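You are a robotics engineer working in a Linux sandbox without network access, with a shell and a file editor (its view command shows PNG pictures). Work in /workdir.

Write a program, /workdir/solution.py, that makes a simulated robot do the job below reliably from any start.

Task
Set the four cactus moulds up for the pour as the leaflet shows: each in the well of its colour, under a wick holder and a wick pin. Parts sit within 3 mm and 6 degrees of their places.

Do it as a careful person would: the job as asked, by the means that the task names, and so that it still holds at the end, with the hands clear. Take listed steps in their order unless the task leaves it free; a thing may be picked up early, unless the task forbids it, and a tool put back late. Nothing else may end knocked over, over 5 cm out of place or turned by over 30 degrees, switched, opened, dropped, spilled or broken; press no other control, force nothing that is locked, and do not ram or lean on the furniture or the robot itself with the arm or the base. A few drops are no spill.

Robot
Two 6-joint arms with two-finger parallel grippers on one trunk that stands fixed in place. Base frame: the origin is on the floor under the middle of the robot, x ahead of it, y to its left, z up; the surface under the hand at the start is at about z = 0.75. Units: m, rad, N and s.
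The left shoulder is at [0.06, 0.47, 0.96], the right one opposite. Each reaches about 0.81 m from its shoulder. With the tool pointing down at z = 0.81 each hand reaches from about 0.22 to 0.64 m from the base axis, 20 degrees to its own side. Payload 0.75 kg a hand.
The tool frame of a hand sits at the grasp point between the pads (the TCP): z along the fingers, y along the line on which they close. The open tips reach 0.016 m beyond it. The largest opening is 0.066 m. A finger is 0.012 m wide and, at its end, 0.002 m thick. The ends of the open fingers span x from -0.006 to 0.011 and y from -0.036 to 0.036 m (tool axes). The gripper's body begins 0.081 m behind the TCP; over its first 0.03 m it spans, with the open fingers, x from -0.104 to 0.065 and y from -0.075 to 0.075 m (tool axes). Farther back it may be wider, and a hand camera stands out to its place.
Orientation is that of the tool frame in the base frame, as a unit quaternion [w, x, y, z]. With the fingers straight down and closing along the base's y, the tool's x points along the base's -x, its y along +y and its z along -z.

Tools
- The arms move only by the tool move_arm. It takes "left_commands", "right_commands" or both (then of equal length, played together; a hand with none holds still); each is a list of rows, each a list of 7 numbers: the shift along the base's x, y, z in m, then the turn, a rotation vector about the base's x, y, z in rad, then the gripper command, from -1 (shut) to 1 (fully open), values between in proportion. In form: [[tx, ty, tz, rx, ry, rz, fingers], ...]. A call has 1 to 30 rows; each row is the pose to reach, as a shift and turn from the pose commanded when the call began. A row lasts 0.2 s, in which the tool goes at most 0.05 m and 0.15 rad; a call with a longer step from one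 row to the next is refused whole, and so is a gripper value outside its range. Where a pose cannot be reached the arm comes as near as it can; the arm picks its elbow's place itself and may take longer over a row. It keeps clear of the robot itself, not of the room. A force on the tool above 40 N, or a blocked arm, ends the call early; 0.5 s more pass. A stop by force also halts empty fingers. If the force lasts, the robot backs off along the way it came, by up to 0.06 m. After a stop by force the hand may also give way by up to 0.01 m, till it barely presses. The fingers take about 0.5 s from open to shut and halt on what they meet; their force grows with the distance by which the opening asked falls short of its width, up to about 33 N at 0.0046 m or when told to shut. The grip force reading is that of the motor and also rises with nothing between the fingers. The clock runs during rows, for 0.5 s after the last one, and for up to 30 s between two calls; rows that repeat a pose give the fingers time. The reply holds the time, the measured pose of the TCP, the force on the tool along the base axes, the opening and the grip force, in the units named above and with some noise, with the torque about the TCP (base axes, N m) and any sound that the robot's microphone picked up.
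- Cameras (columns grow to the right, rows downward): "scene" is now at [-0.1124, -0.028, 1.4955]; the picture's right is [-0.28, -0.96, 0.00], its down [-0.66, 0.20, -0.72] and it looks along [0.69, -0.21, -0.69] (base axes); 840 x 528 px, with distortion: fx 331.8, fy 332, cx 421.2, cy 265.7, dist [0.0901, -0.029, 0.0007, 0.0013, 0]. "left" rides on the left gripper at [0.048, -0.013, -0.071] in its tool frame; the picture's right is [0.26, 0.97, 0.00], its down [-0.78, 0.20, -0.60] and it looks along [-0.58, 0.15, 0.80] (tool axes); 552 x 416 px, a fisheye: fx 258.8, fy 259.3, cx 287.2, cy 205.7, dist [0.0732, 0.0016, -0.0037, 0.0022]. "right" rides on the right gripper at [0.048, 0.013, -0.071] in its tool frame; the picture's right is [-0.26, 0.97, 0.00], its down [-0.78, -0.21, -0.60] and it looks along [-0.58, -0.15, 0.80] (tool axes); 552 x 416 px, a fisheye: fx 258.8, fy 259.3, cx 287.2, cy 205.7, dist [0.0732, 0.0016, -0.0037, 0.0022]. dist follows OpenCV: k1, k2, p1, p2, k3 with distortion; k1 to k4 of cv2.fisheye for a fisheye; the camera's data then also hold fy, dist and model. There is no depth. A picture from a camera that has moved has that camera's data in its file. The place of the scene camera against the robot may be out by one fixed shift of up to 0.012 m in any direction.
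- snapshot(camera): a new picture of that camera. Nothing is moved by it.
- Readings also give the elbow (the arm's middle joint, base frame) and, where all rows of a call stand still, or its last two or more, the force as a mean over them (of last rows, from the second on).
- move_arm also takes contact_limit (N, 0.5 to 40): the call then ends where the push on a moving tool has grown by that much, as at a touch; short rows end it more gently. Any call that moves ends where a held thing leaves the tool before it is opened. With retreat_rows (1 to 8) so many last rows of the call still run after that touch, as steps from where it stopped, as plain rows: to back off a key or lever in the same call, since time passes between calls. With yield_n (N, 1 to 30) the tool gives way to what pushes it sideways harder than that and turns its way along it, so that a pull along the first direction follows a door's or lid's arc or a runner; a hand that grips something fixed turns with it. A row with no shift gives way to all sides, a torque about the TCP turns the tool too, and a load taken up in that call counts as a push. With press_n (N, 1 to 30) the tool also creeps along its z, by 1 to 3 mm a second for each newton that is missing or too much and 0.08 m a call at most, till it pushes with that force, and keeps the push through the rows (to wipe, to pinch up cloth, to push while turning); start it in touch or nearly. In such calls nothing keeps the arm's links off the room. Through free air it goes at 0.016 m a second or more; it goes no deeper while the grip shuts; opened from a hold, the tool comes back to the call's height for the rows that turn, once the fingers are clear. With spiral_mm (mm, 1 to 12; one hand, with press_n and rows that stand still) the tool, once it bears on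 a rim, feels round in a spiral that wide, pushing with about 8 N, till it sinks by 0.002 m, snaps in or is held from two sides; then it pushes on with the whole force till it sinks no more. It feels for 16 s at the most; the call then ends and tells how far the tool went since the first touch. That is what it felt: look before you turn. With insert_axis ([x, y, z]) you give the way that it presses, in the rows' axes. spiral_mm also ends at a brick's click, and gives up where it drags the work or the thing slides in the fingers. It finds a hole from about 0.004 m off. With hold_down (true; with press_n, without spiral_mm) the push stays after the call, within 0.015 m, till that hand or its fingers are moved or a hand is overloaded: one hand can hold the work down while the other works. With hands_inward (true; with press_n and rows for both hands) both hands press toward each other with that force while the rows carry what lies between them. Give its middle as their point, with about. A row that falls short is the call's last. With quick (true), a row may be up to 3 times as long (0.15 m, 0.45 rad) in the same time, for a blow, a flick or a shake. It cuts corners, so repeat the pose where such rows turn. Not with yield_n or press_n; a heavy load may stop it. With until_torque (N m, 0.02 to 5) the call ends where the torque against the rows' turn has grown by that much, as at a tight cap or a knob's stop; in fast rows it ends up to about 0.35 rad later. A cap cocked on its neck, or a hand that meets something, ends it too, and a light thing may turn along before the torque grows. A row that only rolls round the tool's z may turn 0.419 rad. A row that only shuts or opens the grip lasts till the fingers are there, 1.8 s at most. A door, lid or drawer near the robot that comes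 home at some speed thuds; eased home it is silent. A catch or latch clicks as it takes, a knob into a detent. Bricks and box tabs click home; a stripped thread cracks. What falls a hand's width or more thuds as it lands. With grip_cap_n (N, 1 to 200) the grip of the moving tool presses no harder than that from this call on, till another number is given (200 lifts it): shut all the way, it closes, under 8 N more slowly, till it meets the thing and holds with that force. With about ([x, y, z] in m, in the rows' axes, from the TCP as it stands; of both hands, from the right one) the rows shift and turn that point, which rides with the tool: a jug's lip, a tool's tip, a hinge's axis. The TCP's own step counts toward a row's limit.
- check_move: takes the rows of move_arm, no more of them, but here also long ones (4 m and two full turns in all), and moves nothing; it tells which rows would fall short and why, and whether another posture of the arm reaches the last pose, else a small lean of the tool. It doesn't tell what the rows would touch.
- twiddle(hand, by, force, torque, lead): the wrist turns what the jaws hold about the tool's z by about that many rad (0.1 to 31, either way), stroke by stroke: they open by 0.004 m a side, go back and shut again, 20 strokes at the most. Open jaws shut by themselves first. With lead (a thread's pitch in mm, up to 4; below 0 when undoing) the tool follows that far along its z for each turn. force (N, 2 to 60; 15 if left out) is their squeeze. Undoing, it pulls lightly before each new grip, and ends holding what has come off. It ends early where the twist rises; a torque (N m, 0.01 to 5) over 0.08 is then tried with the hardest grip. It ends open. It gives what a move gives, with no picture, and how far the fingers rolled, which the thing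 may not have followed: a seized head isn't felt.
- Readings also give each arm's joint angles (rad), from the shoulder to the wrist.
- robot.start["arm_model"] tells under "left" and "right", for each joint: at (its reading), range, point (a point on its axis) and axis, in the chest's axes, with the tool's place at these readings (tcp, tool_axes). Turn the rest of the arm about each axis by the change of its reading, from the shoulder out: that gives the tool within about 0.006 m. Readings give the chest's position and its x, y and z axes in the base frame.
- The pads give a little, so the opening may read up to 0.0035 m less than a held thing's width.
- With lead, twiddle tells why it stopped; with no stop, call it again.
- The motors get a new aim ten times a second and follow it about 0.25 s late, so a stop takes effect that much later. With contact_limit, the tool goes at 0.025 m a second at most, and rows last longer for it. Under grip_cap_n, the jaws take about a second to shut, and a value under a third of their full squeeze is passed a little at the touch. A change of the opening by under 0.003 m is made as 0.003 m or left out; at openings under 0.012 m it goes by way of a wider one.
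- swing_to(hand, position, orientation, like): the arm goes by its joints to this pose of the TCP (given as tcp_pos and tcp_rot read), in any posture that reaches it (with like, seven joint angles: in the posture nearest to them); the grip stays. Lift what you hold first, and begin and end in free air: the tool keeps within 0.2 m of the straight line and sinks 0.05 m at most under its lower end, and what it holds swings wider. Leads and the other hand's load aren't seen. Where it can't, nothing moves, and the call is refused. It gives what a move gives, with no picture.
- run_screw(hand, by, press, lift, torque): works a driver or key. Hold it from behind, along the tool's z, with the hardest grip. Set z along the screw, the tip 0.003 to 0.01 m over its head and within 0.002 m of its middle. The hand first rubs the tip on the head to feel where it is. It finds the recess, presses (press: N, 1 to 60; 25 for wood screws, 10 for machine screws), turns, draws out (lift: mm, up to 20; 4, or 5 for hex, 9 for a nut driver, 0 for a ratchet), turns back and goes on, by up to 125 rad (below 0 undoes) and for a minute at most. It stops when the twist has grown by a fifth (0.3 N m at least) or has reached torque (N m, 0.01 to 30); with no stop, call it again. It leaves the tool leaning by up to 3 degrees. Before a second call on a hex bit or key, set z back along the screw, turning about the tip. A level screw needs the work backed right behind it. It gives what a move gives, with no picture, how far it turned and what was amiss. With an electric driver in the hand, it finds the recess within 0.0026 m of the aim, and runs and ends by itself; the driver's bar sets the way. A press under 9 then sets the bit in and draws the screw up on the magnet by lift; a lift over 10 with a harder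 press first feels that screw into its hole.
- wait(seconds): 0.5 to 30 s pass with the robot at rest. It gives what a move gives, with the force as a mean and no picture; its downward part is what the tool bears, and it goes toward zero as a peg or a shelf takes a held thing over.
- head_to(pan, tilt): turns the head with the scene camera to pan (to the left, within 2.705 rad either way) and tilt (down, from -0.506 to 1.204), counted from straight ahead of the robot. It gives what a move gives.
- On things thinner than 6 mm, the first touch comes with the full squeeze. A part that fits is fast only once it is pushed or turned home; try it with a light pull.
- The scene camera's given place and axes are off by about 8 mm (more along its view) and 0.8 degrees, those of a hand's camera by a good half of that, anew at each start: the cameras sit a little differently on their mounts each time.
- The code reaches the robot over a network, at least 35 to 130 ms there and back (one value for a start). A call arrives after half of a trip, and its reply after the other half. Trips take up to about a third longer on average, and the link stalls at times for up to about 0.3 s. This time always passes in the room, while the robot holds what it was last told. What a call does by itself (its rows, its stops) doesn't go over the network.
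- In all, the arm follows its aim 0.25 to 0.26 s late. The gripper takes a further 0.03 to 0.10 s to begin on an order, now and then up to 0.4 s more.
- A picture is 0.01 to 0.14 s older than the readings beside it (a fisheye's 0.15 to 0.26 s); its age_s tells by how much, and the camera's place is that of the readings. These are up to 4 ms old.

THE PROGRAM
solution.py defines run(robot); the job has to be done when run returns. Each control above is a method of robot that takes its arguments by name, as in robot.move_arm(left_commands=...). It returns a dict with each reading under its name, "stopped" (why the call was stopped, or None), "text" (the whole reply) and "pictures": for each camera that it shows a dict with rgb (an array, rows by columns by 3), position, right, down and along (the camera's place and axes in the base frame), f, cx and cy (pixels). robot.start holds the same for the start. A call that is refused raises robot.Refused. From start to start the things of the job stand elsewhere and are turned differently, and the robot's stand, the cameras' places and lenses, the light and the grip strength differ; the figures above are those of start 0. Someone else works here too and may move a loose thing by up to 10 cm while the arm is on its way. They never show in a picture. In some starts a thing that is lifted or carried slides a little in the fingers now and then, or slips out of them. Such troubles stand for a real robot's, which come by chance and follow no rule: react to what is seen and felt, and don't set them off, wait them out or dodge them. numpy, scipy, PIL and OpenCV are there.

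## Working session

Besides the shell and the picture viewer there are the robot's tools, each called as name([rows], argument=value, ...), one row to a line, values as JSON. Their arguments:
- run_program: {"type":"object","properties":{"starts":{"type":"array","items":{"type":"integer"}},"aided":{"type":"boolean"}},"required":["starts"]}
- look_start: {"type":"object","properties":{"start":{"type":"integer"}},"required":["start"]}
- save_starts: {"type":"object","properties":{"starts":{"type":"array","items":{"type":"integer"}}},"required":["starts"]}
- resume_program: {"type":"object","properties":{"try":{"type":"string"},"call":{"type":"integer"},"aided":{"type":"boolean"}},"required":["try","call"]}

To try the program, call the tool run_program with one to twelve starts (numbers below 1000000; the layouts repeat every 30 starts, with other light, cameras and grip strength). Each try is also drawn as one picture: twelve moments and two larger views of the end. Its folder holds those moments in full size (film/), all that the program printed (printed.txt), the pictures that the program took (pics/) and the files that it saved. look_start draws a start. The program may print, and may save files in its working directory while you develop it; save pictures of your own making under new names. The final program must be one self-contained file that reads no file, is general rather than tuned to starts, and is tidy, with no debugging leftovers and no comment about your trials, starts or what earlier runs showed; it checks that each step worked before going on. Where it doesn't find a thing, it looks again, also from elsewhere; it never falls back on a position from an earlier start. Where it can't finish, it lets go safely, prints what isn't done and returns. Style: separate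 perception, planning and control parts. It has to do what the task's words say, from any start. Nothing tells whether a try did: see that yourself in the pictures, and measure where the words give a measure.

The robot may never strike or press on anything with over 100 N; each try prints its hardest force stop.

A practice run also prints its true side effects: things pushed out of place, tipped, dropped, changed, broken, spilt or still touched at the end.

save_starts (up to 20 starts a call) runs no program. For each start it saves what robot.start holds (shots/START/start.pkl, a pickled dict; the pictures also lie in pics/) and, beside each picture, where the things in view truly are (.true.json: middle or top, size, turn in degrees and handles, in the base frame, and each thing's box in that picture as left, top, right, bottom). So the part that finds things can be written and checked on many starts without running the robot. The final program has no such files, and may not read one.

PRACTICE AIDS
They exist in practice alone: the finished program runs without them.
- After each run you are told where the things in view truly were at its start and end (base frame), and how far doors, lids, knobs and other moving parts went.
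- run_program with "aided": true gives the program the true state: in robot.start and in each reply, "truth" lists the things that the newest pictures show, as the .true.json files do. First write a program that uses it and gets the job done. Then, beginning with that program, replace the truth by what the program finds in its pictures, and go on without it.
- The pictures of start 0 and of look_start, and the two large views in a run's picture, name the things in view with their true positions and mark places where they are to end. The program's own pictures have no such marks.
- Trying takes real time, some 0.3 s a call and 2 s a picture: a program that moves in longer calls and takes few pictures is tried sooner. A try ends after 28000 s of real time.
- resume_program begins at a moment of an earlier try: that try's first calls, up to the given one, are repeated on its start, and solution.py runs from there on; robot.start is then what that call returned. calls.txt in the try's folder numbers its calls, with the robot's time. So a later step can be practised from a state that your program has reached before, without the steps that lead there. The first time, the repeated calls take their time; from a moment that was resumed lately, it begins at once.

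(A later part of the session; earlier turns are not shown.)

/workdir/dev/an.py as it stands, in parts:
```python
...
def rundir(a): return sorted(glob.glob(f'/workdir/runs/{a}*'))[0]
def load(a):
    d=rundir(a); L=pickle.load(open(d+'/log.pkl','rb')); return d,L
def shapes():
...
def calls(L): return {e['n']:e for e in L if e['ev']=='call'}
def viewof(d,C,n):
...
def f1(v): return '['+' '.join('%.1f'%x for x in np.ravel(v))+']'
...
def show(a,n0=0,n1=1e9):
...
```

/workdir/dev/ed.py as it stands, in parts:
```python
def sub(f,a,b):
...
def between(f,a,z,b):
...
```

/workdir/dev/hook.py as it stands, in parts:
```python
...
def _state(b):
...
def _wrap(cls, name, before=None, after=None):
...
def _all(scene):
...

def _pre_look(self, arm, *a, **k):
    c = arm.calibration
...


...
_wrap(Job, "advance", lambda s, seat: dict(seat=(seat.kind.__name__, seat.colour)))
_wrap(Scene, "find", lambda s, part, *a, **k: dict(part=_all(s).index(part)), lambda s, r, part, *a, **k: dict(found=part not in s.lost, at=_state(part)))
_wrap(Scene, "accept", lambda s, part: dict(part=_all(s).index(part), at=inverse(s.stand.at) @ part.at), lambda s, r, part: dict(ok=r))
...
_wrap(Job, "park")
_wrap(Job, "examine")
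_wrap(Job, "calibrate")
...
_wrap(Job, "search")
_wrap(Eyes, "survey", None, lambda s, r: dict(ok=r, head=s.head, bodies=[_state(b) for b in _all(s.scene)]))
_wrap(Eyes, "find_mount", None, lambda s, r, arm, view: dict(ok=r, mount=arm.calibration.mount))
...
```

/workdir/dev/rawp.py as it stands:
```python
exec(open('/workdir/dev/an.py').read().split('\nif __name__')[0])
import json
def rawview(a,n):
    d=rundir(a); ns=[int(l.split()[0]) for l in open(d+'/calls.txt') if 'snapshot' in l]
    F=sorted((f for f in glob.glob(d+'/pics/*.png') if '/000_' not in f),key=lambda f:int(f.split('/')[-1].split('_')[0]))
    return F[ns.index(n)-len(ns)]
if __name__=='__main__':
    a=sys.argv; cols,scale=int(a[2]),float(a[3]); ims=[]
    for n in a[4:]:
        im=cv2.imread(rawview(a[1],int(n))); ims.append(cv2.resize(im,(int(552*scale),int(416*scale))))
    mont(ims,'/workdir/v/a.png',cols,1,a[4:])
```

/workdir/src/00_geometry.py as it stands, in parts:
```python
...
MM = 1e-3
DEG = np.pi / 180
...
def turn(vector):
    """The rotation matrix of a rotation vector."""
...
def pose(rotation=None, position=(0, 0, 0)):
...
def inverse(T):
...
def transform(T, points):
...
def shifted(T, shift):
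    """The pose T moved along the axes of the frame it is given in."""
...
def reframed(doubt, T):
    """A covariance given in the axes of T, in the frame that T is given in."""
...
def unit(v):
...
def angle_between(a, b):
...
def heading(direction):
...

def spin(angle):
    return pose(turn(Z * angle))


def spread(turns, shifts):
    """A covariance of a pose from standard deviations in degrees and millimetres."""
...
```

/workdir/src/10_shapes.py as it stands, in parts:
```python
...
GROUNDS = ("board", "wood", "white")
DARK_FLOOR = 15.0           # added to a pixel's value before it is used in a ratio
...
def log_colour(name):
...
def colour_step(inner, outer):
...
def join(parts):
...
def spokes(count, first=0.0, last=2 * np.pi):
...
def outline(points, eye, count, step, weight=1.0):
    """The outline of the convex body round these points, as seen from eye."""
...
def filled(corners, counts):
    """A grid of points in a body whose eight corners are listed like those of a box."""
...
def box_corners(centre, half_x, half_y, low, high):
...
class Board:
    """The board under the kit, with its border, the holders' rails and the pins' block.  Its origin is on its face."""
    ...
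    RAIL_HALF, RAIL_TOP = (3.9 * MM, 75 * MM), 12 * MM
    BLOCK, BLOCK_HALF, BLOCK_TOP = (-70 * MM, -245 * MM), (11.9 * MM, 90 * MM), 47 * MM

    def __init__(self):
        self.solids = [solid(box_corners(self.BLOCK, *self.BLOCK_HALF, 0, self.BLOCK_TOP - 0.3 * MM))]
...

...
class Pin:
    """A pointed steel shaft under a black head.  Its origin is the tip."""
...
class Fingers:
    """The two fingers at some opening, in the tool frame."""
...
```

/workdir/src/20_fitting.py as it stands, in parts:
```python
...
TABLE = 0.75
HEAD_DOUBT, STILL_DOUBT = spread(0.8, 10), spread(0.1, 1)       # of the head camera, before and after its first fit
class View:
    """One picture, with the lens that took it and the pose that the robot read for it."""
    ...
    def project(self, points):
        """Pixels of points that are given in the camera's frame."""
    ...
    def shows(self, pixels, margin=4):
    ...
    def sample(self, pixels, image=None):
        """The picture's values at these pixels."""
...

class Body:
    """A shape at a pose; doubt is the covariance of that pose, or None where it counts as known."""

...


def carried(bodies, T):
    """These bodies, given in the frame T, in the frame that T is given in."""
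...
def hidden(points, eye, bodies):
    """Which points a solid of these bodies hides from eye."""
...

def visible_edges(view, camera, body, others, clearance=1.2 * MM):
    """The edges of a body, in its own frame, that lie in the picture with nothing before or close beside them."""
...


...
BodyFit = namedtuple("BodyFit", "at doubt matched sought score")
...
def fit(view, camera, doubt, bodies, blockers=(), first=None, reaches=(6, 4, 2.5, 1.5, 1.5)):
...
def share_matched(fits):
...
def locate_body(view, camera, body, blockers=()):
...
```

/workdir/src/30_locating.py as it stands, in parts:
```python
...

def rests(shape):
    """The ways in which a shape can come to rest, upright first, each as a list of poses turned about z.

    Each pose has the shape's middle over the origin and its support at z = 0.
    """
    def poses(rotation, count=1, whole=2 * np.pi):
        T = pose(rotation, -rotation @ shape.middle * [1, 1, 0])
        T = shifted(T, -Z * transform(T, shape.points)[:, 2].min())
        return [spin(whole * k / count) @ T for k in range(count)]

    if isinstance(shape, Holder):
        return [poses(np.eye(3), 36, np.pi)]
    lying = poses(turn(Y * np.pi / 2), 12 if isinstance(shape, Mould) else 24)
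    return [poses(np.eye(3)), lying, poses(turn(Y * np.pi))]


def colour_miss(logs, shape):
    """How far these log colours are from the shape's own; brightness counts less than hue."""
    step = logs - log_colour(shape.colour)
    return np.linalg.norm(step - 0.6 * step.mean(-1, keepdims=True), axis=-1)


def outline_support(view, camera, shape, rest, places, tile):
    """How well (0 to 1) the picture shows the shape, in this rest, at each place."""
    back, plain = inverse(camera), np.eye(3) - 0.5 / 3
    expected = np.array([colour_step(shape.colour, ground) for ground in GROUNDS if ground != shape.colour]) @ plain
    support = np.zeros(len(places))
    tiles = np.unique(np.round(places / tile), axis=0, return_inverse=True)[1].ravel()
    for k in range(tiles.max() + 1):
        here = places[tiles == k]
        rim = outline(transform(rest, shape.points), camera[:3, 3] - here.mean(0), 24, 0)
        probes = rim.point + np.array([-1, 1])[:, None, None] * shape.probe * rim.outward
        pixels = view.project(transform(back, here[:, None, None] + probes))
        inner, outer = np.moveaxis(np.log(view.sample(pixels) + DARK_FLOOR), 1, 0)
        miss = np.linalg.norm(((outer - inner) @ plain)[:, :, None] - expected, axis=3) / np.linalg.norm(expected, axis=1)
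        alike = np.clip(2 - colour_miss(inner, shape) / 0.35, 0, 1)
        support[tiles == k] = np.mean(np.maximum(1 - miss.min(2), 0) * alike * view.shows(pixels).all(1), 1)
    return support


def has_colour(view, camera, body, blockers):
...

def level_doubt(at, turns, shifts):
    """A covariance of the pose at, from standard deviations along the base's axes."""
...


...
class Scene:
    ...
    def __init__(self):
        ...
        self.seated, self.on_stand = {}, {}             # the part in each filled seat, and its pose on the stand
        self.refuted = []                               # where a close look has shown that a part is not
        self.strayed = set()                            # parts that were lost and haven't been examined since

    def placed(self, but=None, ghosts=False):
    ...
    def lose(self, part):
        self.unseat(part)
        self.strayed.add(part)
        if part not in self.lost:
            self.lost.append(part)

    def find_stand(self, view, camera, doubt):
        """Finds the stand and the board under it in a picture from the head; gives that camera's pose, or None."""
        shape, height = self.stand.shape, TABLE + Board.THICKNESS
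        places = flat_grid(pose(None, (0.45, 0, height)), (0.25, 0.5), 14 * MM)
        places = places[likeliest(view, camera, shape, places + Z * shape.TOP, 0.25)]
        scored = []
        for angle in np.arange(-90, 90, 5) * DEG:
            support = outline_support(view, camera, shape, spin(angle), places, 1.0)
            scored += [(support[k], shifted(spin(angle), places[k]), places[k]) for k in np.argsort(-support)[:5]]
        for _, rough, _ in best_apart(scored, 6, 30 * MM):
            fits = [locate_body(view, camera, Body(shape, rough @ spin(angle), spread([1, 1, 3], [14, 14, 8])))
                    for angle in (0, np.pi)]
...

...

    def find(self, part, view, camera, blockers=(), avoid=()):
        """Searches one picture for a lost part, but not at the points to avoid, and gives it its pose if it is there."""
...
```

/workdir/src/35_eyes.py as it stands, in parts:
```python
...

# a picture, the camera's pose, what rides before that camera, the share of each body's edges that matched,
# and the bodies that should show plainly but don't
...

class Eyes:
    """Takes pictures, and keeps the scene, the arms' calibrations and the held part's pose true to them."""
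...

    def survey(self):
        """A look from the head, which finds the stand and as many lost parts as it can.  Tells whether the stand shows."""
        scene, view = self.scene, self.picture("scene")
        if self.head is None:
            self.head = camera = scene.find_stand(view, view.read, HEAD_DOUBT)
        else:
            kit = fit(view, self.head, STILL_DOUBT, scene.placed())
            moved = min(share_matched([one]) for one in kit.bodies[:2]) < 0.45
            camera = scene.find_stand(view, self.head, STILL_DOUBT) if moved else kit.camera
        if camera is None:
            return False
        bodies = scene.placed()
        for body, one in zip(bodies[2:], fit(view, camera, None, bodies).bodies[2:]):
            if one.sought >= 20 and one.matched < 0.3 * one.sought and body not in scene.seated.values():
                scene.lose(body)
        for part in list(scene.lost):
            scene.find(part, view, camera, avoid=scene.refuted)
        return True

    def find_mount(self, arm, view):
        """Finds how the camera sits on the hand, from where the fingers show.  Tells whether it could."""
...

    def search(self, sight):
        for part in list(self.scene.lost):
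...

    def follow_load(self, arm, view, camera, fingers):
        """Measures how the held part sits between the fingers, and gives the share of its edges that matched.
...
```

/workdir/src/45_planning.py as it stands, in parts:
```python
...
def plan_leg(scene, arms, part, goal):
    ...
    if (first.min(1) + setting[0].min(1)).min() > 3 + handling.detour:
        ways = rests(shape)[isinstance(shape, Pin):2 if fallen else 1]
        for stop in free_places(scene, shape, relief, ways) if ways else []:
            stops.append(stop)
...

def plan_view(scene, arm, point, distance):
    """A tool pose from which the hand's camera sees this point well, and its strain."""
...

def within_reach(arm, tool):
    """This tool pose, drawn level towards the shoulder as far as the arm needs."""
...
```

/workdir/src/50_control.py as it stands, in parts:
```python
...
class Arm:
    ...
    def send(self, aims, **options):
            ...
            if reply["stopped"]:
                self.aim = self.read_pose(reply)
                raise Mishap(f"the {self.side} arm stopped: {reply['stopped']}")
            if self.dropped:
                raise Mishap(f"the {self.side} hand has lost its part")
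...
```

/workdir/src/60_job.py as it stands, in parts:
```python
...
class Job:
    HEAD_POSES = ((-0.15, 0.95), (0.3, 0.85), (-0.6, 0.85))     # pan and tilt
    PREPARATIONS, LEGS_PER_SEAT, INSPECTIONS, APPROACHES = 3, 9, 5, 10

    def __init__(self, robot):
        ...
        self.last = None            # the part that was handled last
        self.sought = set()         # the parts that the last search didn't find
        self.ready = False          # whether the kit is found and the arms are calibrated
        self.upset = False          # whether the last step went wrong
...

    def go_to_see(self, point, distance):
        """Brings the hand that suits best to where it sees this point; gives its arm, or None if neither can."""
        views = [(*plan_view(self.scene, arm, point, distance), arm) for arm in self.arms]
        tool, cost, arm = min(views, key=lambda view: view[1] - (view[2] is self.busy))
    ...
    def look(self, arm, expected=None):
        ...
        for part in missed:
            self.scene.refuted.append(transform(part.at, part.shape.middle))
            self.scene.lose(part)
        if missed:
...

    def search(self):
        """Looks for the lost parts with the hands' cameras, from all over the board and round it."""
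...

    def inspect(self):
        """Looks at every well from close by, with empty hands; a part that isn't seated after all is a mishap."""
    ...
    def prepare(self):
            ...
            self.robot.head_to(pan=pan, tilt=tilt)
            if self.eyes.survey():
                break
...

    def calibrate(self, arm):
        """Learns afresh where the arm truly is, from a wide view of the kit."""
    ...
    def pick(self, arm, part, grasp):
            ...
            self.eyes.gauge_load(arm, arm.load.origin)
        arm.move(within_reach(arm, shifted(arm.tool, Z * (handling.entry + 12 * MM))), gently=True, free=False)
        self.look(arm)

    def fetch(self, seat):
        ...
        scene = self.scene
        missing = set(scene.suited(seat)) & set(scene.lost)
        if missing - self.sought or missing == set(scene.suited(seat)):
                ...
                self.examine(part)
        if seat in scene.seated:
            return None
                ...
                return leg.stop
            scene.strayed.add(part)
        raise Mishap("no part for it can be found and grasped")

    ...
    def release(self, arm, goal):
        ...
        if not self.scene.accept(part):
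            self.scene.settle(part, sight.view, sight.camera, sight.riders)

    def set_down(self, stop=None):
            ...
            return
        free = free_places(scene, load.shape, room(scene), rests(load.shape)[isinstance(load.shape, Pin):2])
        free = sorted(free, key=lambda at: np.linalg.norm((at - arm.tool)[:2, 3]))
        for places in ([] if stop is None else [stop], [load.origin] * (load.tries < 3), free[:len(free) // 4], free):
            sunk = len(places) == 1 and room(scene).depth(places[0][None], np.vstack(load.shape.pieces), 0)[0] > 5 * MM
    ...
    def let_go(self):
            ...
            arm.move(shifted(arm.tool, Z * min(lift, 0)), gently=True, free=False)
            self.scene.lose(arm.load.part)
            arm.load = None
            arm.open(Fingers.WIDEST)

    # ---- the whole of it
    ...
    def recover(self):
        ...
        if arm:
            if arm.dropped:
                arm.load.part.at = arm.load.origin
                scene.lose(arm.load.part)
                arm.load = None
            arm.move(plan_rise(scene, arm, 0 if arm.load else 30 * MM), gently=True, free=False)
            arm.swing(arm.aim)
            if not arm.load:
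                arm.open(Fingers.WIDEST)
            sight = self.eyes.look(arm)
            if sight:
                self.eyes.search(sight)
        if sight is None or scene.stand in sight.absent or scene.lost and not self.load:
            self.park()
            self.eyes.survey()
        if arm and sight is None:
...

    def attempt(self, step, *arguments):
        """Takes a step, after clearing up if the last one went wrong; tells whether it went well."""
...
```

View /workdir/v/a.png

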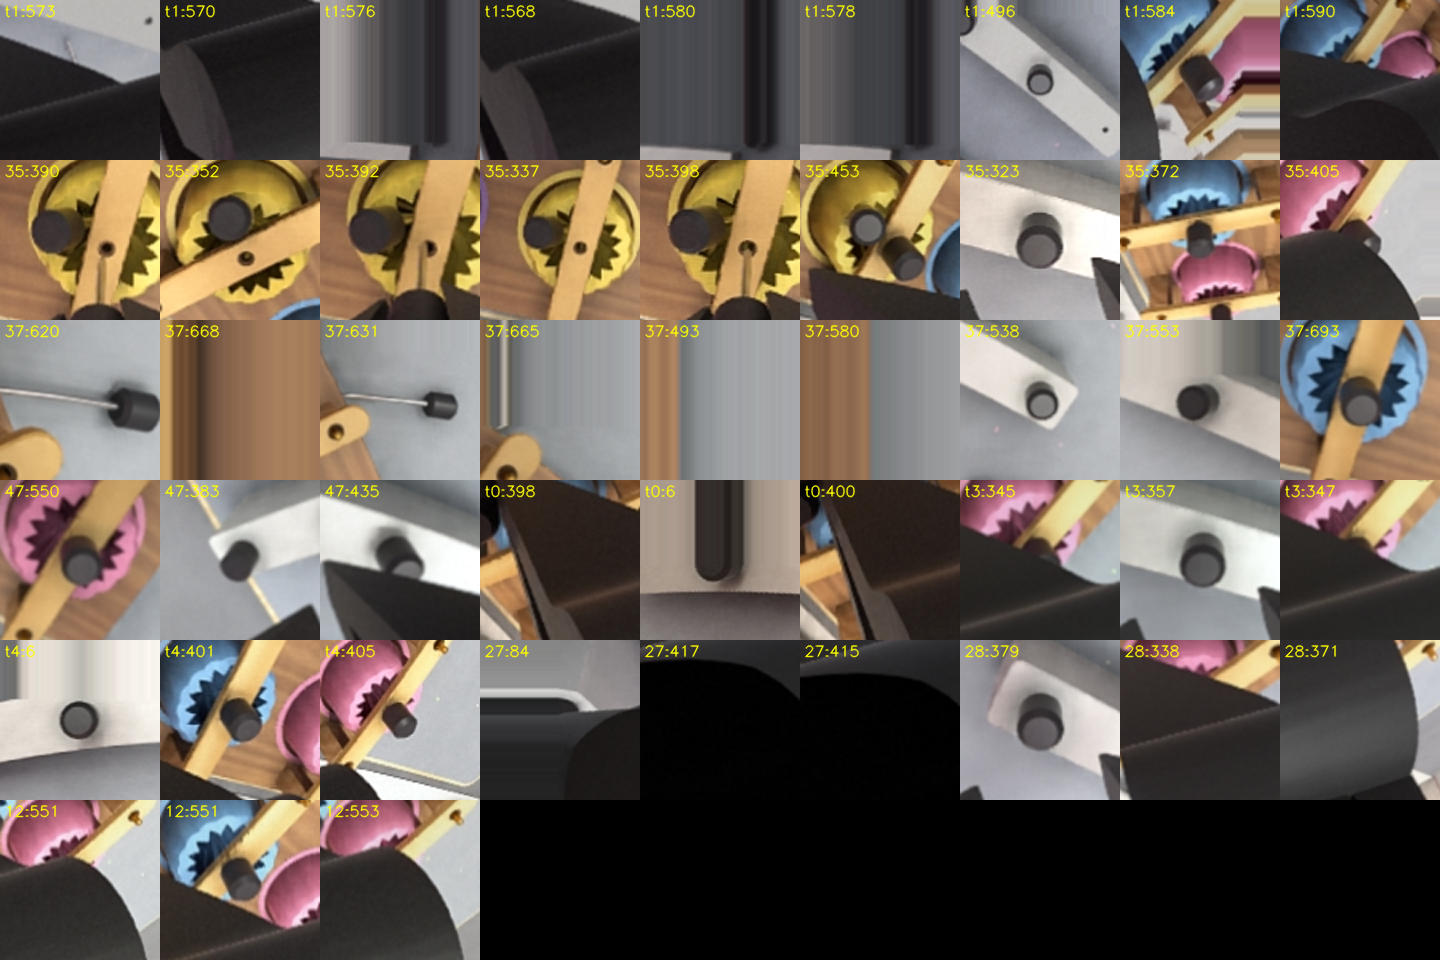

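```bash
cd /workdir; cp -r src /tmp/src_before_finder; cat dev/ed.py; cat > /tmp/e1.py <<'E'
exec(open('/workdir/dev/ed.py').read())
sub('10','''    BLOCK, BLOCK_HALF, BLOCK_TOP = (-70 * MM, -245 * MM), (11.9 * MM, 90 * MM), 47 * MM
''','''    BLOCK, BLOCK_HALF, BLOCK_TOP = (-70 * MM, -245 * MM), (11.9 * MM, 90 * MM), 47 * MM
    BLOCK_HOLES = np.array([[-70, -170 - 50 * k, 47] for k in range(4)]) * MM
''')
sub('20','''class Body:
''','''# a picture, its camera's true pose, what rides before that camera, the share of each body's edges that matched,
# and the bodies that should show plainly but don't
Sight = namedtuple("Sight", "view camera riders shares absent", defaults=((), None, ()))


def log_pixels(sight, points):
    """The log colours that a picture has at these points, and whether each point is in the picture."""
    pixels = sight.view.project(transform(inverse(sight.camera), points))
    return np.log(sight.view.sample(pixels) + DARK_FLOOR), sight.view.shows(pixels)


class Body:
''')
sub('20','''def visible_edges(''','''def covered(sight, points, bodies):
    """Which points the hand or one of these bodies hides in a picture."""
    everything = list(bodies) + carried(sight.riders, sight.camera)
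    return hidden(points.reshape(-1, 3), sight.camera[:3, 3], everything).reshape(points.shape[:-1])


def blockers_in(sight, bodies):
    return carried(bodies, inverse(sight.camera)) + list(sight.riders)


def visible_edges(''')
open('/workdir/src/20_fitting.py','a').write('''

def locate_in_all(sights, body, others):
    """Fits one body to one picture after the other; the fit counts the edges of all, and each has to bear it out."""
    for sight in sights:
        result = locate_body(sight.view, sight.camera, body, blockers_in(sight, others))
        body = Body(body.shape, result.at, result.doubt + reframed(spread(1, 0.7), pose(None, body.shape.middle)))
    if len(sights) == 1:
        return result
    body.doubt = reframed(spread(0.3, 0.4), pose(None, body.shape.middle))
    fits = [fit(sight.view, sight.camera, None, [body], blockers_in(sight, others), None, (1.5, 1.5)).bodies[0] for sight in sights]
    borne_out = all(one.matched >= 0.35 * one.sought - 3 for one in fits)
    return BodyFit(result.at, result.doubt, borne_out * sum(one.matched for one in fits), sum(one.sought for one in fits),
                   sum(one.score for one in fits))
''')
between('30','def rests(shape):','def level_doubt','''def rests(shape):
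    """The ways in which a shape can come to rest on level ground, the usual one first, each as a list of poses turned about z.

    Each pose has the shape's middle over the origin and its support at z = 0.
    """
    def poses(rotation, count=1, whole=2 * np.pi):
        T = pose(rotation, -rotation @ shape.middle * [1, 1, 0])
        T = shifted(T, -Z * transform(T, shape.points)[:, 2].min())
        return [spin(whole * k / count) @ T for k in range(count)]

    if isinstance(shape, Holder):
        return [poses(np.eye(3), 36, np.pi)]
    if isinstance(shape, Pin):
        return [poses(turn(Y * np.pi / 2), 24)]
    return [poses(np.eye(3)), poses(turn(Y * np.pi / 2), 12), poses(turn(Y * np.pi))]


def colour_miss(logs, shape):
    """How far these log colours are from the shape's own; brightness counts less than hue."""
    step = logs - log_colour(shape.colour)
    return np.linalg.norm(step - 0.6 * step.mean(-1, keepdims=True), axis=-1)


def outline_support(sight, shape, rest, places, tile):
    """How well (0 to 1) the picture shows the shape, in this rest, at each place."""
    plain = np.eye(3) - 0.5 / 3
    expected = np.array([colour_step(shape.colour, ground) for ground in GROUNDS if ground != shape.colour]) @ plain
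    support = np.zeros(len(places))
    tiles = np.unique(np.round(places / tile), axis=0, return_inverse=True)[1].ravel()
    for k in range(tiles.max() + 1):
        here = places[tiles == k]
        rim = outline(transform(rest, shape.points), sight.camera[:3, 3] - here.mean(0), 24, 0)
        probes = rim.point + np.array([-1, 1])[:, None, None] * shape.probe * rim.outward
        logs, shown = log_pixels(sight, here[:, None, None] + probes)
        inner, outer = np.moveaxis(logs, 1, 0)
        miss = np.linalg.norm(((outer - inner) @ plain)[:, :, None] - expected, axis=3) / np.linalg.norm(expected, axis=1)
        alike = np.clip(2 - colour_miss(inner, shape) / 0.35, 0, 1)
        support[tiles == k] = np.mean(np.maximum(1 - miss.min(2), 0) * alike * shown.all(1), 1)
    return support


def head_support(sight, middles):
    """How well (0 to 1) the picture shows a pin's head at each of these points: a small black spot, maybe with a gleam."""
    rays = unit(middles - sight.camera[:3, 3])
    across = unit(np.cross(rays, X))
    ring = spokes(12)[:, :2] @ np.stack([across, np.cross(rays, across)], 1)
    logs, shown = log_pixels(sight, middles[:, None] + np.array([3, 5.8, 11.5])[:, None, None, None] * MM * ring)
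    black = np.clip(2 - colour_miss(logs[:2], Pin) / 0.3, 0, 1)
    brightness = logs.max(3)
    rise = np.clip((brightness[2] - brightness[:2]) / 0.6, 0, 1)
    return np.mean((black * rise).max(0) * shown.all(0), 1)


def shaft_support(sight, middle, axes, others):
    """How much of a pin's shaft, a thin line, the picture shows for each axis through its head, less what it fails to show."""
    across = np.cross(axes, unit(middle - sight.camera[:3, 3]))
    lengths = np.arange(11, 50, 4) * MM
    stations = middle - axes[:, None] * lengths[:, None]
    logs, shown = log_pixels(sight, stations[:, :, None] + unit(across)[:, None, None] * np.linspace(-3.6, 3.6, 9)[:, None] * MM)
    profile = logs.mean(3)
    ridge = np.abs(profile - np.linspace(profile[..., 0], profile[..., -1], 9, axis=2)).max(2)
    ridge -= np.abs(profile[..., 0] - profile[..., -1]) / 2
    counts = shown.all(2) & ~covered(sight, stations, others) & (np.linalg.norm(across, axis=1)[:, None] * lengths > 10 * MM)
    return np.sum(counts * (np.clip(ridge / 0.2, 0, 1) - 0.4), 1)


def has_colour(sight, body, others):
    """Whether the picture has a body's colour just inside its outline, where that shows."""
    shape = body.shape
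    if isinstance(shape, Pin):
        return head_support(sight, transform(body.at, [shape.middle]))[0] > 0.35
    rim = outline(transform(body.at, shape.points), sight.camera[:3, 3], 24, 0)
    points = rim.point - shape.probe * rim.outward
    logs, shown = log_pixels(sight, points)
    miss = colour_miss(logs[shown & ~covered(sight, points, others)], shape)
    return len(miss) > 3 and np.median(miss) < 0.75


def likeliest(sight, shape, places, share):
    """The indices of that share of these places whose pixels have most nearly the shape's colour."""
    logs, shown = log_pixels(sight, places)
    shown = np.flatnonzero(shown)
    return shown[np.argsort(colour_miss(logs[shown], shape))[:max(1, int(share * len(shown)))]]


def best_apart(scores, points, count, apart):
    """The indices of the best scores, no two with their points close together."""
    order, kept = np.argsort(np.negative(scores)), []
    while len(order) and len(kept) < count:
        kept.append(order[0])
        order = order[np.linalg.norm(points[order] - points[order[0]], axis=1) > apart]
    return kept


def rough_rests(sight, shape, way, places, relief):
    """The few poses, of one way of resting, at which the picture looks most like the shape."""
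    scores, poses = [], []
    for rest in way:
        feet = transform(rest, shape.points)
        here = places.copy()
        here[:, 2] = relief.height(places[:, None] + feet[feet[:, 2] < 1.5 * MM]).max(1)
        support = outline_support(sight, shape, rest, here, 0.4 * abs(sight.camera[2, 3] - TABLE))
        for k in np.argsort(-support)[:40]:
            if support[k] > 0.25:
                scores.append(support[k])
                poses.append(shifted(rest, here[k]))
    return [poses[k] for k in best_apart(scores, np.array([transform(at, shape.middle) for at in poses]), 6, 15 * MM)]


def rough_pins(sights, spot, others):
    """Likely poses of a pin whose head shows near this spot in the first picture, however it lies or leans."""
    ray = unit(spot - sights[0].camera[:3, 3])
    grid = filled(box_corners((0, 0), 4 * MM, 4 * MM, -60 * MM, 30 * MM), (9, 9, 61))
    middles = spot + grid @ towards(ray).T
    support = sum(head_support(sight, middles) for sight in sights) * (middles[:, 2] > TABLE)
    middle = middles[support >= 0.96 * support.max()].mean(0)
    height, angle = np.linspace(-1, 1, 2500), np.arange(2500) * np.pi * (3 - np.sqrt(5))
    axes = np.stack([np.sqrt(1 - height ** 2) * np.cos(angle), np.sqrt(1 - height ** 2) * np.sin(angle), height], 1)
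    axes = axes[middle[2] - Pin.middle[2] * height > min(TABLE + Board.THICKNESS, middle[2] - Pin.WIDTH / 2) - 3 * MM]
    support = sum(shaft_support(sight, middle, axes, others) for sight in sights) + 0.5 * axes[:, 2]
    return [pose(towards(axes[k]), middle - Pin.middle[2] * axes[k]) for k in best_apart(support, axes, 12, 16 * DEG)]


''')
sub('00','''def spin(angle):''','''def towards(direction):
    """The least rotation that takes z to this direction."""
    return turn(unit(np.cross(Z, direction) + 1e-9 * X) * angle_between(Z, direction))


def spin(angle):''')
sub('30','''        self.refuted = []                               # where a close look has shown that a part is not
        self.strayed = set()                            # parts that were lost and haven't been examined since
''','')
sub('30','''        self.strayed.add(part)
''','')
between('30','''    def find_stand(''','''            fits = [locate_body''','''    def find_stand(self, view, camera, doubt):
        """Finds the stand and the board under it in a picture from the head; gives that camera's pose, or None."""
        shape, sight = self.stand.shape, Sight(view, camera)
        places = flat_grid(pose(None, (0.45, 0, TABLE + Board.THICKNESS)), (0.25, 0.5), 14 * MM)
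        places = places[likeliest(sight, shape, places + Z * shape.TOP, 0.25)]
        angles = np.arange(-90, 90, 5) * DEG
        support = np.array([outline_support(sight, shape, spin(angle), places, 1.0) for angle in angles])
        for k in best_apart(support.max(0), places, 6, 30 * MM):
            rough = shifted(spin(angles[support[:, k].argmax()]), places[k])
''')
between('30','''    def find(self''',None,'''    def behind_twin(self, sight, shape, points):
        """Which points lie, in this picture, on a known part of the same kind."""
        eye = sight.camera[:3, 3]
        return hidden(2 * points - eye, eye, [body for body in self.placed() if type(body.shape) is type(shape)])

    def open_places(self, sight, shape, relief):
        """Places on and round the board, in plain view, at which the picture has about the shape's colour."""
        places = flat_grid(self.board.at @ pose(None, -X * 0.04), np.array(Board.HALF) + [0.07, 0.14], shape.probe)
        places[:, 2] = relief.height(places, 6 * MM)
        middles = places + Z * shape.WIDTH / 2
        free = ~covered(sight, middles, self.placed()) & ~self.behind_twin(sight, shape, middles)
        return places[free][likeliest(sight, shape, middles[free], 0.12)]

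    def black_spots(self, sight):
        """Points at which the picture may show the head of a lost pin, likeliest first."""
        middles = self.open_places(sight, Pin, Relief(pieces_of(self.placed()))) + Z * Pin.WIDTH / 2
        support = head_support(sight, middles)
        return [middles[k] for k in best_apart(support, middles, 4, 20 * MM) if support[k] > 0.5]

    def guesses(self, shape, sights):
        """Lists of bodies that a lost part may be fitted from, a list for each way of resting, the usual ones first.

        Several pictures can tell how it leans; a single one is trusted only with level rests.
        """
        holes = [transform(self.board.at, hole) - Z * Pin.SHAFT for hole in Board.BLOCK_HOLES] * isinstance(shape, Pin)
        seats = [self.seat_pose(seat) for seat in SEATS if isinstance(shape, seat.kind) and seat not in self.seated]
        usual = [Body(shape, pose(None, hole), spread([1, 1, 0.1], [2, 2, 0.3])) for hole in holes]
        usual += [Body(shape, at, spread([5, 5, 4], [2, 2, 4]) if len(sights) > 1 else spread([1, 1, 2], 1.5)) for at in seats]
        if isinstance(shape, Pin):
            yield usual
            for spot in self.black_spots(sights[0])[:2] if len(sights) > 1 else []:
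                doubt = reframed(spread([6, 6, 0.1], 1.5), pose(None, shape.middle))
                yield [Body(shape, rough, doubt) for rough in rough_pins(sights, spot, self.placed())]
            return
        relief = Relief(pieces_of(self.placed()))
        places = self.open_places(sights[0], shape, relief)
        turns, shifts = ([9, 9, 9], [4, 4, 5]) if len(sights) > 1 else ([3, 3, 8], [4, 4, 1])
        for way in rests(shape) if len(places) else []:
            yield usual + [Body(shape, rough, level_doubt(rough, turns, shifts)) for rough in rough_rests(sights[0], shape, way, places, relief)]
            usual = []

    def sightings(self, part, sights):
        """Fits of a lost part that these pictures bear out, likeliest first."""
        shape, known, found = part.shape, self.placed(), []
        for unusual, guesses in enumerate(self.guesses(shape, sights)):
            for guess in guesses:
                result = locate_in_all(sights, guess, known)
                if (result.matched >= max(0.55 * result.sought, 16)
                        and not all(self.behind_twin(sight, shape, transform(result.at, [shape.middle]))[0] for sight in sights)
                        and any(has_colour(sight, Body(shape, result.at), known) for sight in sights)):
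                    found.append(((result.score + 0.3 * result.matched) * (0.7 if unusual else 1), result))
            found.sort(key=lambda entry: -entry[0])
            if found and share_matched([found[0][1]]) > 0.75:
                break
        return [result for _, result in found]

    def hints(self, part, sight):
        """Points at which a lost part is worth a close look, by this picture."""
        if isinstance(part.shape, Pin):
            return self.black_spots(sight)
        return [transform(result.at, part.shape.middle) for result in self.sightings(part, [sight])[:3]]

    def find(self, part, sights):
        """Gives a lost part its pose if these pictures show it; tells whether they do."""
        for result in self.sightings(part, sights)[:1]:
            part.at, part.doubt = result.at, result.doubt + level_doubt(result.at, [0.1, 0.1, 1], [2, 2, 0.1])
            self.lost.remove(part)
            self.settle(part, sights[-1])
        return part not in self.lost

    def settle(self, part, sight):
        """Where a part seems to stand level on what lies under it, and the picture allows it, takes it that it does."""
        shape, known = part.shape, self.placed(part)
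        level = shifted(spin(heading(part.at[:3, 0])), part.at[:3, 3])
        feet = transform(level, shape.points[shape.points[:, 2] < shape.points[:, 2].min() + 1e-6])
        level = shifted(level, Z * (Relief(pieces_of(known)).height(feet).max() - feet[0, 2]))
        if abs((level - part.at)[2, 3]) < 5 * MM and angle_between(part.at[:3, 2], Z) < 8 * DEG:
            view, camera, others = sight.view, sight.camera, blockers_in(sight, known)
            free = fit(view, camera, None, [part], others, None, (1.5,)).bodies[0]
            held = fit(view, camera, None, [Body(shape, level, spread([0.1, 0.1, 3], [3, 3, 0.1]))], others).bodies[0]
            if held.matched > 0.85 * free.matched:
                part.at, part.doubt = held.at, held.doubt + spread([0, 0, 1], [2, 2, 0])
''')
between('35','''# a picture, the camera's pose''','class Eyes:','')
between('35','''    def survey(self):''','''    def find_mount''','''    def survey(self):
        """A look from the head, which finds the stand anew if it has moved; None if the stand doesn't show."""
        scene, view = self.scene, self.picture("scene")
        if self.head is None:
            self.head = camera = scene.find_stand(view, view.read, HEAD_DOUBT)
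        else:
            kit = fit(view, self.head, STILL_DOUBT, scene.placed())
            moved = min(share_matched([one]) for one in kit.bodies[:2]) < 0.45
            camera = scene.find_stand(view, self.head, STILL_DOUBT) if moved else kit.camera
        if camera is None:
            return None
        bodies = scene.placed()
        for body, one in zip(bodies[2:], fit(view, camera, None, bodies).bodies[2:]):
            if one.sought >= 20 and one.matched < 0.3 * one.sought and body not in scene.seated.values():
                scene.lose(body)
        return Sight(view, camera)

''')
between('35','''    def search(self, sight):''','''    def follow_load''','')
between('45','def plan_view(','def within_reach','''def plan_view(scene, arm, point, distance, unlike=()):
    """A tool pose from which the hand's camera sees this point well, but not as from these other places; and its strain."""
    mount = arm.calibration.mount[:3, 3]
    aim = mount + distance * unit(np.array([-0.25, 0, 1]))
    rotations = [turn(Z * angle * DEG) @ turn(-Y * lean * DEG) @ DOWN for angle in range(-90, 91, 15) for lean in range(-24, 50, 8)]
    tools = np.array([pose(R, point - R @ aim) for R in rotations])
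    costs = strain(arm, pose(None, -Z * 0.04) @ tools, room(scene), Fingers.WIDEST, 0.09)
    eyes = tools[:, :3, :3] @ mount + tools[:, :3, 3]
    if not hidden(point[None], point + Z, scene.placed())[0]:
        costs += 5 * hidden(eyes, point, scene.placed())
    for other in unlike:
        costs += (np.maximum(32 * DEG - np.arccos(np.clip(unit(eyes - point) @ unit(other - point), -1, 1)), 0) / (6 * DEG)) ** 2
    return tools[costs.argmin()], costs.min()


''')
sub('45','''        ways = rests(shape)[isinstance(shape, Pin):2 if fallen else 1]
''','''        ways = rests(shape)[:2 if fallen else not isinstance(shape, Pin)]
''')
sub('50','''                self.aim = self.read_pose(reply)
                raise Mishap(f"the {self.side} arm stopped''','''                self.aim = self.read_pose(reply)
                self.take(self.robot.wait(seconds=1.5))         # time for fingers that have lost their part to shut
                raise Mishap(f"the {self.side} arm stopped''')
sub('60','''    PREPARATIONS, LEGS_PER_SEAT, INSPECTIONS, APPROACHES = 3, 9, 5, 10''','''    PREPARATIONS, LEGS_PER_SEAT, INSPECTIONS, APPROACHES, SEARCHES = 3, 14, 5, 10, 3''')
sub('60','''        self.sought = set()         # the parts that the last search didn't find
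''','''        self.searches = Counter()   # how often each lost part has been searched for in vain
''')
sub('60','''    def go_to_see(self, point, distance):''','''    def go_to_see(self, point, distance, unlike=()):''')
sub('60','''plan_view(self.scene, arm, point, distance), arm)''','''plan_view(self.scene, arm, point, distance, unlike), arm)''')
sub('60','''            self.scene.refuted.append(transform(part.at, part.shape.middle))
''','')
between('60','''    def search(self):''','''    def inspect(self):''','''    def wide_sights(self, part):
        """Looks in which a lost part may show: at its last place, from the head, then all over the board and round it."""
        points = list(flat_grid(self.scene.board.at, (0.07, 0.4), 0.133))
        if part.at is not None:
            last = transform(part.at, part.shape.middle)
            points = [last, None] + sorted(points, key=lambda point: np.linalg.norm(point - last))
        for point in points:
            if point is None:
                self.park()
                sight = self.eyes.survey()
            else:
                arm = self.go_to_see(point, 0.22)
                sight = arm and self.eyes.look(arm)
            if sight:
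                yield sight

    def examine(self, part, point):
        """Looks at a point from close by and from two sides; tells whether that has found a lost part."""
        sights = []
        for _ in range(2):
            arm = self.go_to_see(point, 0.16, [sight.camera[:3, 3] for sight in sights])
            if arm is None:
                return False
            sights.append(self.look(arm))
        return self.scene.find(part, sights)

    def search(self, part):
        """Searches for a lost part till a close look has found it, or there is nowhere else to look."""
        tried = []
        for sight in self.wide_sights(part):
            for point in self.scene.hints(part, sight):
                if all(np.linalg.norm(point - other) > 25 * MM for other in tried):
                    tried.append(point)
                    if self.examine(part, point):
                        self.searches[part] = 0
                        return self.scene.accept(part)
        self.searches[part] += 1

''')
between('60','''            if self.eyes.survey():''','''    def calibrate(''','''            sight = self.eyes.survey()
            if sight:
                break
        else:
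            raise Mishap("the stand isn't to be seen")
        for part in list(self.scene.lost):
            if self.scene.find(part, [sight]) and not upright(part.at):
                self.scene.lose(part)
        for arm in self.arms[::-1]:
            self.calibrate(arm)

''')
sub('60','''        arm.move(within_reach(arm, shifted(arm.tool, Z * (handling.entry + 12 * MM))), gently=True, free=False)
''','''        axis = arm.load.origin[:3, 2]
        out = axis if isinstance(shape, Pin) and 5 * DEG < angle_between(axis, Z) < 50 * DEG else Z
        arm.move(within_reach(arm, shifted(arm.tool, out * (handling.entry + 12 * MM))), gently=True, free=False)
''')
between('60','''        missing = set(scene.suited(seat))''','''        if seat in scene.seated:''','''        for part in list(scene.lost):
            needed = part in scene.suited(seat) and set(scene.suited(seat)) <= set(scene.lost)
            if self.searches[part] < (self.SEARCHES if needed else 1):
                self.search(part)
''')
sub('60','''            scene.strayed.add(part)
        raise''','''        for part in parts:
            scene.lose(part)
        raise''')
sub('60','''self.scene.settle(part, sight.view, sight.camera, sight.riders)''','''self.scene.settle(part, sight)''')
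sub('60','''rests(load.shape)[isinstance(load.shape, Pin):2])''','''rests(load.shape)[:2])''')
sub('60','''        for places in ([] if stop is None else [stop], [load.origin] * (load.tries < 3), free[:len(free) // 4], free):''','''        back = [load.origin] if load.tries < 3 and angle_between(load.origin[:3, 2], Z) < 3 * DEG else []
        for places in ([] if stop is None else [stop], back, free[:len(free) // 4], free):''')
between('60','''            if arm.dropped:
''','''    def attempt(''','''            if arm.dropped:
                self.give_up_load(arm)
            arm.move(plan_rise(scene, arm, 0 if arm.load else 30 * MM), gently=True, free=False)
            arm.swing(arm.aim)
            if not arm.load:
                arm.open(Fingers.WIDEST)
            sight = self.eyes.look(arm)
        if sight is None or scene.stand in sight.absent:
            self.park()
            self.eyes.survey()
        if arm and sight is None:
            self.calibrate(arm)

''')
sub('60','''            self.scene.lose(arm.load.part)
            arm.load = None
            arm.open(Fingers.WIDEST)
''','''            self.give_up_load(arm)
            arm.open(Fingers.WIDEST)

    def give_up_load(self, arm):
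        """Counts the part that was in this hand as lost, last seen on whatever lies under the hand."""
        part, at, arm.load = arm.load.part, arm.tool @ arm.load.at, None
        part.at = shifted(at, Z * room(self.scene).depth(at[None], part.shape.points, 0)[0])
        self.scene.lose(part)
''')
E
python3 /tmp/e1.py; grep -n "refuted\|strayed\|sought\b" src/*.py | grep -v "\.sought"
```

```text
def sub(f,a,b):
    f='/workdir/src/'+[x for x in __import__('os').listdir('/workdir/src') if x.startswith(str(f))][0]
    s=open(f).read(); assert s.count(a)==1,(f,s.count(a),a); open(f,'w').write(s.replace(a,b))
def between(f,a,z,b):
    f='/workdir/src/'+[x for x in __import__('os').listdir('/workdir/src') if x.startswith(str(f))][0]
    s=open(f).read(); assert s.count(a)==1,(f,s.count(a),a); i=s.index(a); j=s.index(z,i+1) if z else len(s); open(f,'w').write(s[:i]+b+s[j:])
src/20_fitting.py:165:BodyFit = namedtuple("BodyFit", "at doubt matched sought score")
src/20_fitting.py:204:        strayed = np.concatenate([change_between(priors[k], now[k]) for k in free] + [[]])
src/20_fitting.py:209:            change = np.linalg.solve(information, jacobian.T @ (weight * offset) - stiffness @ strayed)
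```

```bash
cd /workdir; cat > /tmp/e2.py <<'E'
exec(open('/workdir/dev/ed.py').read())
sub('30','''        seats = [self.seat_pose(seat) for seat in SEATS if isinstance(shape, seat.kind) and seat not in self.seated]
''','''        seats = [self.seat_pose(seat) for seat in SEATS if isinstance(shape, seat.kind) and seat not in self.seated
                 and (seat.kind is not Pin or Seat(Holder, seat.colour) in self.seated)]
''')
s=open('/workdir/dev/hook.py').read()
s=s.replace('''_wrap(Scene, "find", lambda s, part, *a, **k: dict(part=_all(s).index(part)),''','''_wrap(Scene, "hints", lambda s, part, *a: dict(part=_all(s).index(part)), lambda s, r, *a: dict(points=r))
_wrap(Scene, "find", lambda s, part, *a, **k: dict(part=_all(s).index(part), state=_scene(s)),''')
s=s.replace('''def _pre_look(''','''def _scene(s):
    B = _all(s)
    return dict(bodies=[_state(b) for b in B], lost=[B.index(b) for b in s.lost], seated={(k.kind.__name__, k.colour): B.index(b) for k, b in s.seated.items()})


def _pre_look(''')
s=s.replace('''lambda s, r: dict(ok=r, head=s.head,''','''lambda s, r: dict(ok=r is not None, camera=r and r.camera, head=s.head,''')
s=s.replace('''_wrap(Job, "examine")''','''_wrap(Job, "examine", lambda s, part, point: dict(point=point))''')
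open('/workdir/dev/hook.py','w').write(s)
E
python3 /tmp/e2.py; cat > dev/t1.py <<'E'
exec(open('/workdir/dev/rawp.py').read().split('\nif __name__')[0])
for run in sys.argv[1:]:
    d=rundir(run); f=sorted(f for f in glob.glob(d+'/pics/*scene.png') if '/000_' not in f)[0]
    j=json.load(open(f[:-3]+'json'))
    if os.path.exists(d+'/log.pkl'):
        _,L=load(run); C=calls(L); n=[k for k in sorted(C) if C[k]['name']=='snapshot' and C[k]['kw']['camera']=='scene'][0]; v=viewof(d,C,n)
    else: v=View(dict(j,rgb=cv2.imread(rawview(run,4))[...,::-1]))
    sc=Scene(); ey=Eyes(None,sc); ey.picture=lambda c: v; t=time.time(); s=ey.survey()
    for part in list(sc.lost): sc.find(part,[s])
    t=time.time()-t
    K=kit((0,0)); K=[inverse(K[0].at)@b.at for b in K[2:]]; out=[]
    for part in sc.parts:
        if part in sc.lost: out.append('LOST'); continue
        rel=inverse(sc.stand.at)@part.at; e=min(((rel-k)[:3,3] for k in K),key=np.linalg.norm)
        out.append('%.0f/%.0f'%(np.linalg.norm(e)*1e3,angle_between(rel[:3,2],Z)/DEG))
    print(run,f1(sc.stand.at[:2,3]*1e3),' '.join(out),'t %.1f'%t,flush=True)
E
cat runs/019_start112/pics/004_scene.json 2>/dev/null || ls runs/019_start112/pics | head -8; export OMP_NUM_THREADS=1; (python3 dev/t1.py 020_start112 019_start112 019_start101 018_start35 018_start36 018_start37 018_start47 > /tmp/a1 2>&1 &  python3 dev/t1.py 017_start0 017_start1 017_start10 017_start3 017_start4 017_start6 016_start27 016_start28 014_start17 > /tmp/a2 2>&1; wait); cat /tmp/a1 /tmp/a2
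```

```text
{"position": [-0.1223, -0.0127, 1.478], "right": [-0.1488, -0.9889, 0.0], "down": [-0.8049, 0.1211, -0.5809], "along": [0.5744, -0.0864, -0.814], "f": 317.0, "cx": 421.2, "cy": 265.7, "fy": 317.2, "dist": [0.0901, -0.029, 0.0007, 0.0013, 0], "model": "radial", "age_s": 0.034}020_start112 [475.1 -27.4] 2/0 3/0 2/0 3/0 4/0 4/0 4/0 5/1 4/0 3/0 2/0 3/0 t 11.3
019_start112 [471.3 -27.0] 3/0 3/0 3/0 4/0 4/1 5/2 5/0 5/0 2/0 4/0 3/0 3/0 t 10.9
019_start101 [419.1 -139.9] 2/0 2/0 2/0 2/0 3/0 2/0 3/0 3/0 2/0 3/0 2/0 3/0 t 10.0
018_start35 [429.2 -119.8] 1/0 1/0 1/0 1/0 1/0 1/0 0/0 1/0 1/0 1/0 1/0 1/0 t 10.0
Traceback (most recent call last):
  File "/workdir/dev/t1.py", line 9, in <module>
    for part in list(sc.lost): sc.find(part,[s])
                               ~~~~~~~^^^^^^^^^^
  File "<string>", line 1092, in find
  File "<string>", line 1072, in sightings
  File "<string>", line 1051, in guesses
  File "<string>", line 52, in transform
TypeError: 'NoneType' object is not subscriptable
017_start0 [411.9 -72.2] 1/0 2/0 1/0 1/0 4/0 4/0 4/0 3/0 3/0 3/0 2/0 2/0 t 9.8
017_start1 [451.9 -73.1] 2/0 2/0 2/0 2/0 3/0 3/0 3/0 3/0 3/0 3/0 2/0 2/0 t 10.2
017_start10 [445.6 -127.3] 2/0 2/0 2/0 2/0 2/0 2/0 2/0 1/0 2/0 2/0 2/0 2/0 t 10.1
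017_start3 [417.5 -137.1] 1/0 2/0 2/0 2/0 3/0 2/1 3/0 3/1 2/0 2/0 3/0 2/0 t 11.1
017_start4 [523.9 -237.0] 3/0 4/0 4/0 3/0 2/0 2/0 2/0 2/0 2/0 2/0 2/0 2/0 t 10.2
017_start6 [510.8 -120.2] 2/0 2/0 2/0 2/0 2/0 2/0 2/0 2/0 2/0 2/0 2/0 2/0 t 11.6
016_start27 [447.8 -190.7] 1/0 2/0 2/0 2/0 2/0 2/0 2/0 2/0 2/0 3/0 2/0 1/0 t 9.8
016_start28 [426.6 -174.1] 1/0 2/0 2/0 2/0 3/0 2/0 3/0 3/0 3/0 2/0 3/0 2/0 t 10.1
014_start17 [483.7 -219.8] 3/0 3/0 3/0 3/0 2/0 2/0 2/0 2/0 2/0 2/0 2/0 1/0 t 12.2
```

```bash
cd /workdir; cat > /tmp/t.py <<'E'
exec(open('/workdir/dev/rawp.py').read().split('\nif __name__')[0])
d,L=load('018_start36'); C=calls(L)
print([(k,C[k]['name'],C[k]['kw']) for k in range(3,8) if C[k]['name']!='move_arm'])
v=viewof(d,C,4); camera=v.read; sc=Scene(); shape=sc.stand.shape; sight=Sight(v,camera)
print([t['centre'] for t in C[4]['reply']['truth'] if 'stand' in t['name']])
places = flat_grid(pose(None, (0.45, 0, TABLE + Board.THICKNESS)), (0.25, 0.5), 14 * MM)
places = places[likeliest(sight, shape, places + Z * shape.TOP, 0.25)]
angles = np.arange(-90, 90, 5) * DEG
support = np.array([outline_support(sight, shape, spin(angle), places, 1.0) for angle in angles])
for k in best_apart(support.max(0), places, 6, 30 * MM):
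    rough = shifted(spin(angles[support[:, k].argmax()]), places[k]); print(places[k]*1e3,angles[support[:, k].argmax()]/DEG,support[:,k].max())
    fits = [locate_body(v, camera, Body(shape, rough @ spin(angle), spread([1, 1, 3], [14, 14, 8]))) for angle in (0, np.pi)]
    print('   ',[(f.matched,f.sought,f1(f.at[:3,3]*1e3)) for f in fits])
    at = max(fits, key=lambda result: result.matched).at
    r=sc.fit_kit(v,camera,HEAD_DOUBT,at,None); print('   ',[(f.matched,f.sought) for f in r.bodies],(r.camera-camera)[:3,3]*1e3, r.bodies[0].at[:3,3]*1e3)
cv2.imwrite('/workdir/v/a.png',cv2.resize(v.rgb[...,::-1],None,fx=1.5,fy=1.5))
E
python3 /tmp/t.py
```

```text
[(3, 'head_to', {'pan': -0.15, 'tilt': 0.95}), (4, 'snapshot', {'camera': 'scene'}), (5, 'head_to', {'pan': 0.3, 'tilt': 0.85}), (6, 'snapshot', {'camera': 'scene'})]
[]
[ 522. -122.  759.] 0.0 0.6382443754371975
    [(np.int64(371), np.int64(539), '[506.3 -112.1 764.8]'), (np.int64(381), np.int64(539), '[506.9 -112.3 764.3]')]
    [(np.int64(399), np.int64(539)), (np.int64(90), np.int64(416))] [-7.48 -0.96 -6.92] [ 503.14 -111.07  759.  ]
[ 522. -164.  759.] 0.0 0.500600385907956
    [(np.int64(371), np.int64(539), '[506.4 -112.1 764.6]'), (np.int64(377), np.int64(539), '[507.2 -112.4 764.0]')]
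    [(np.int64(401), np.int64(539)), (np.int64(91), np.int64(418))] [-7.22 -0.96 -6.93] [ 503.38 -111.18  759.  ]
[ 522. -206.  759.] 0.0 0.4878907288963983
    [(np.int64(285), np.int64(522), '[515.8 -194.0 757.4]'), (np.int64(289), np.int64(522), '[515.0 -194.2 757.7]')]
    [(np.int64(294), np.int64(523)), (np.int64(75), np.int64(450))] [-1.19 -0.52 -3.1 ] [ 516.42 -186.71  759.  ]
[522. -52. 759.] -5.0 0.47320104572731997
    [(np.int64(307), np.int64(543), '[506.9 -33.0 762.7]'), (np.int64(315), np.int64(543), '[507.6 -33.4 762.1]')]
    [(np.int64(320), np.int64(544)), (np.int64(82), np.int64(400))] [-9.45 -3.55 -7.11] [503.11 -30.76 759.  ]
[ 522. -262.  759.] 0.0 0.4438907729772536
    [(np.int64(239), np.int64(509), '[522.9 -272.3 752.7]'), (np.int64(238), np.int64(514), '[514.6 -274.3 761.6]')]
    [(np.int64(157), np.int64(513)), (np.int64(112), np.int64(411))] [ 3.77 -2.76 10.05] [ 521.28 -267.44  759.  ]
[508. -24. 759.] 10.0 0.3939385744736705
    [(np.int64(304), np.int64(544), '[506.3 -32.6 763.2]'), (np.int64(309), np.int64(544), '[506.8 -33.0 762.7]')]
    [(np.int64(321), np.int64(544)), (np.int64(83), np.int64(400))] [-9.78 -4.11 -7.03] [502.36 -30.02 759.  ]
```

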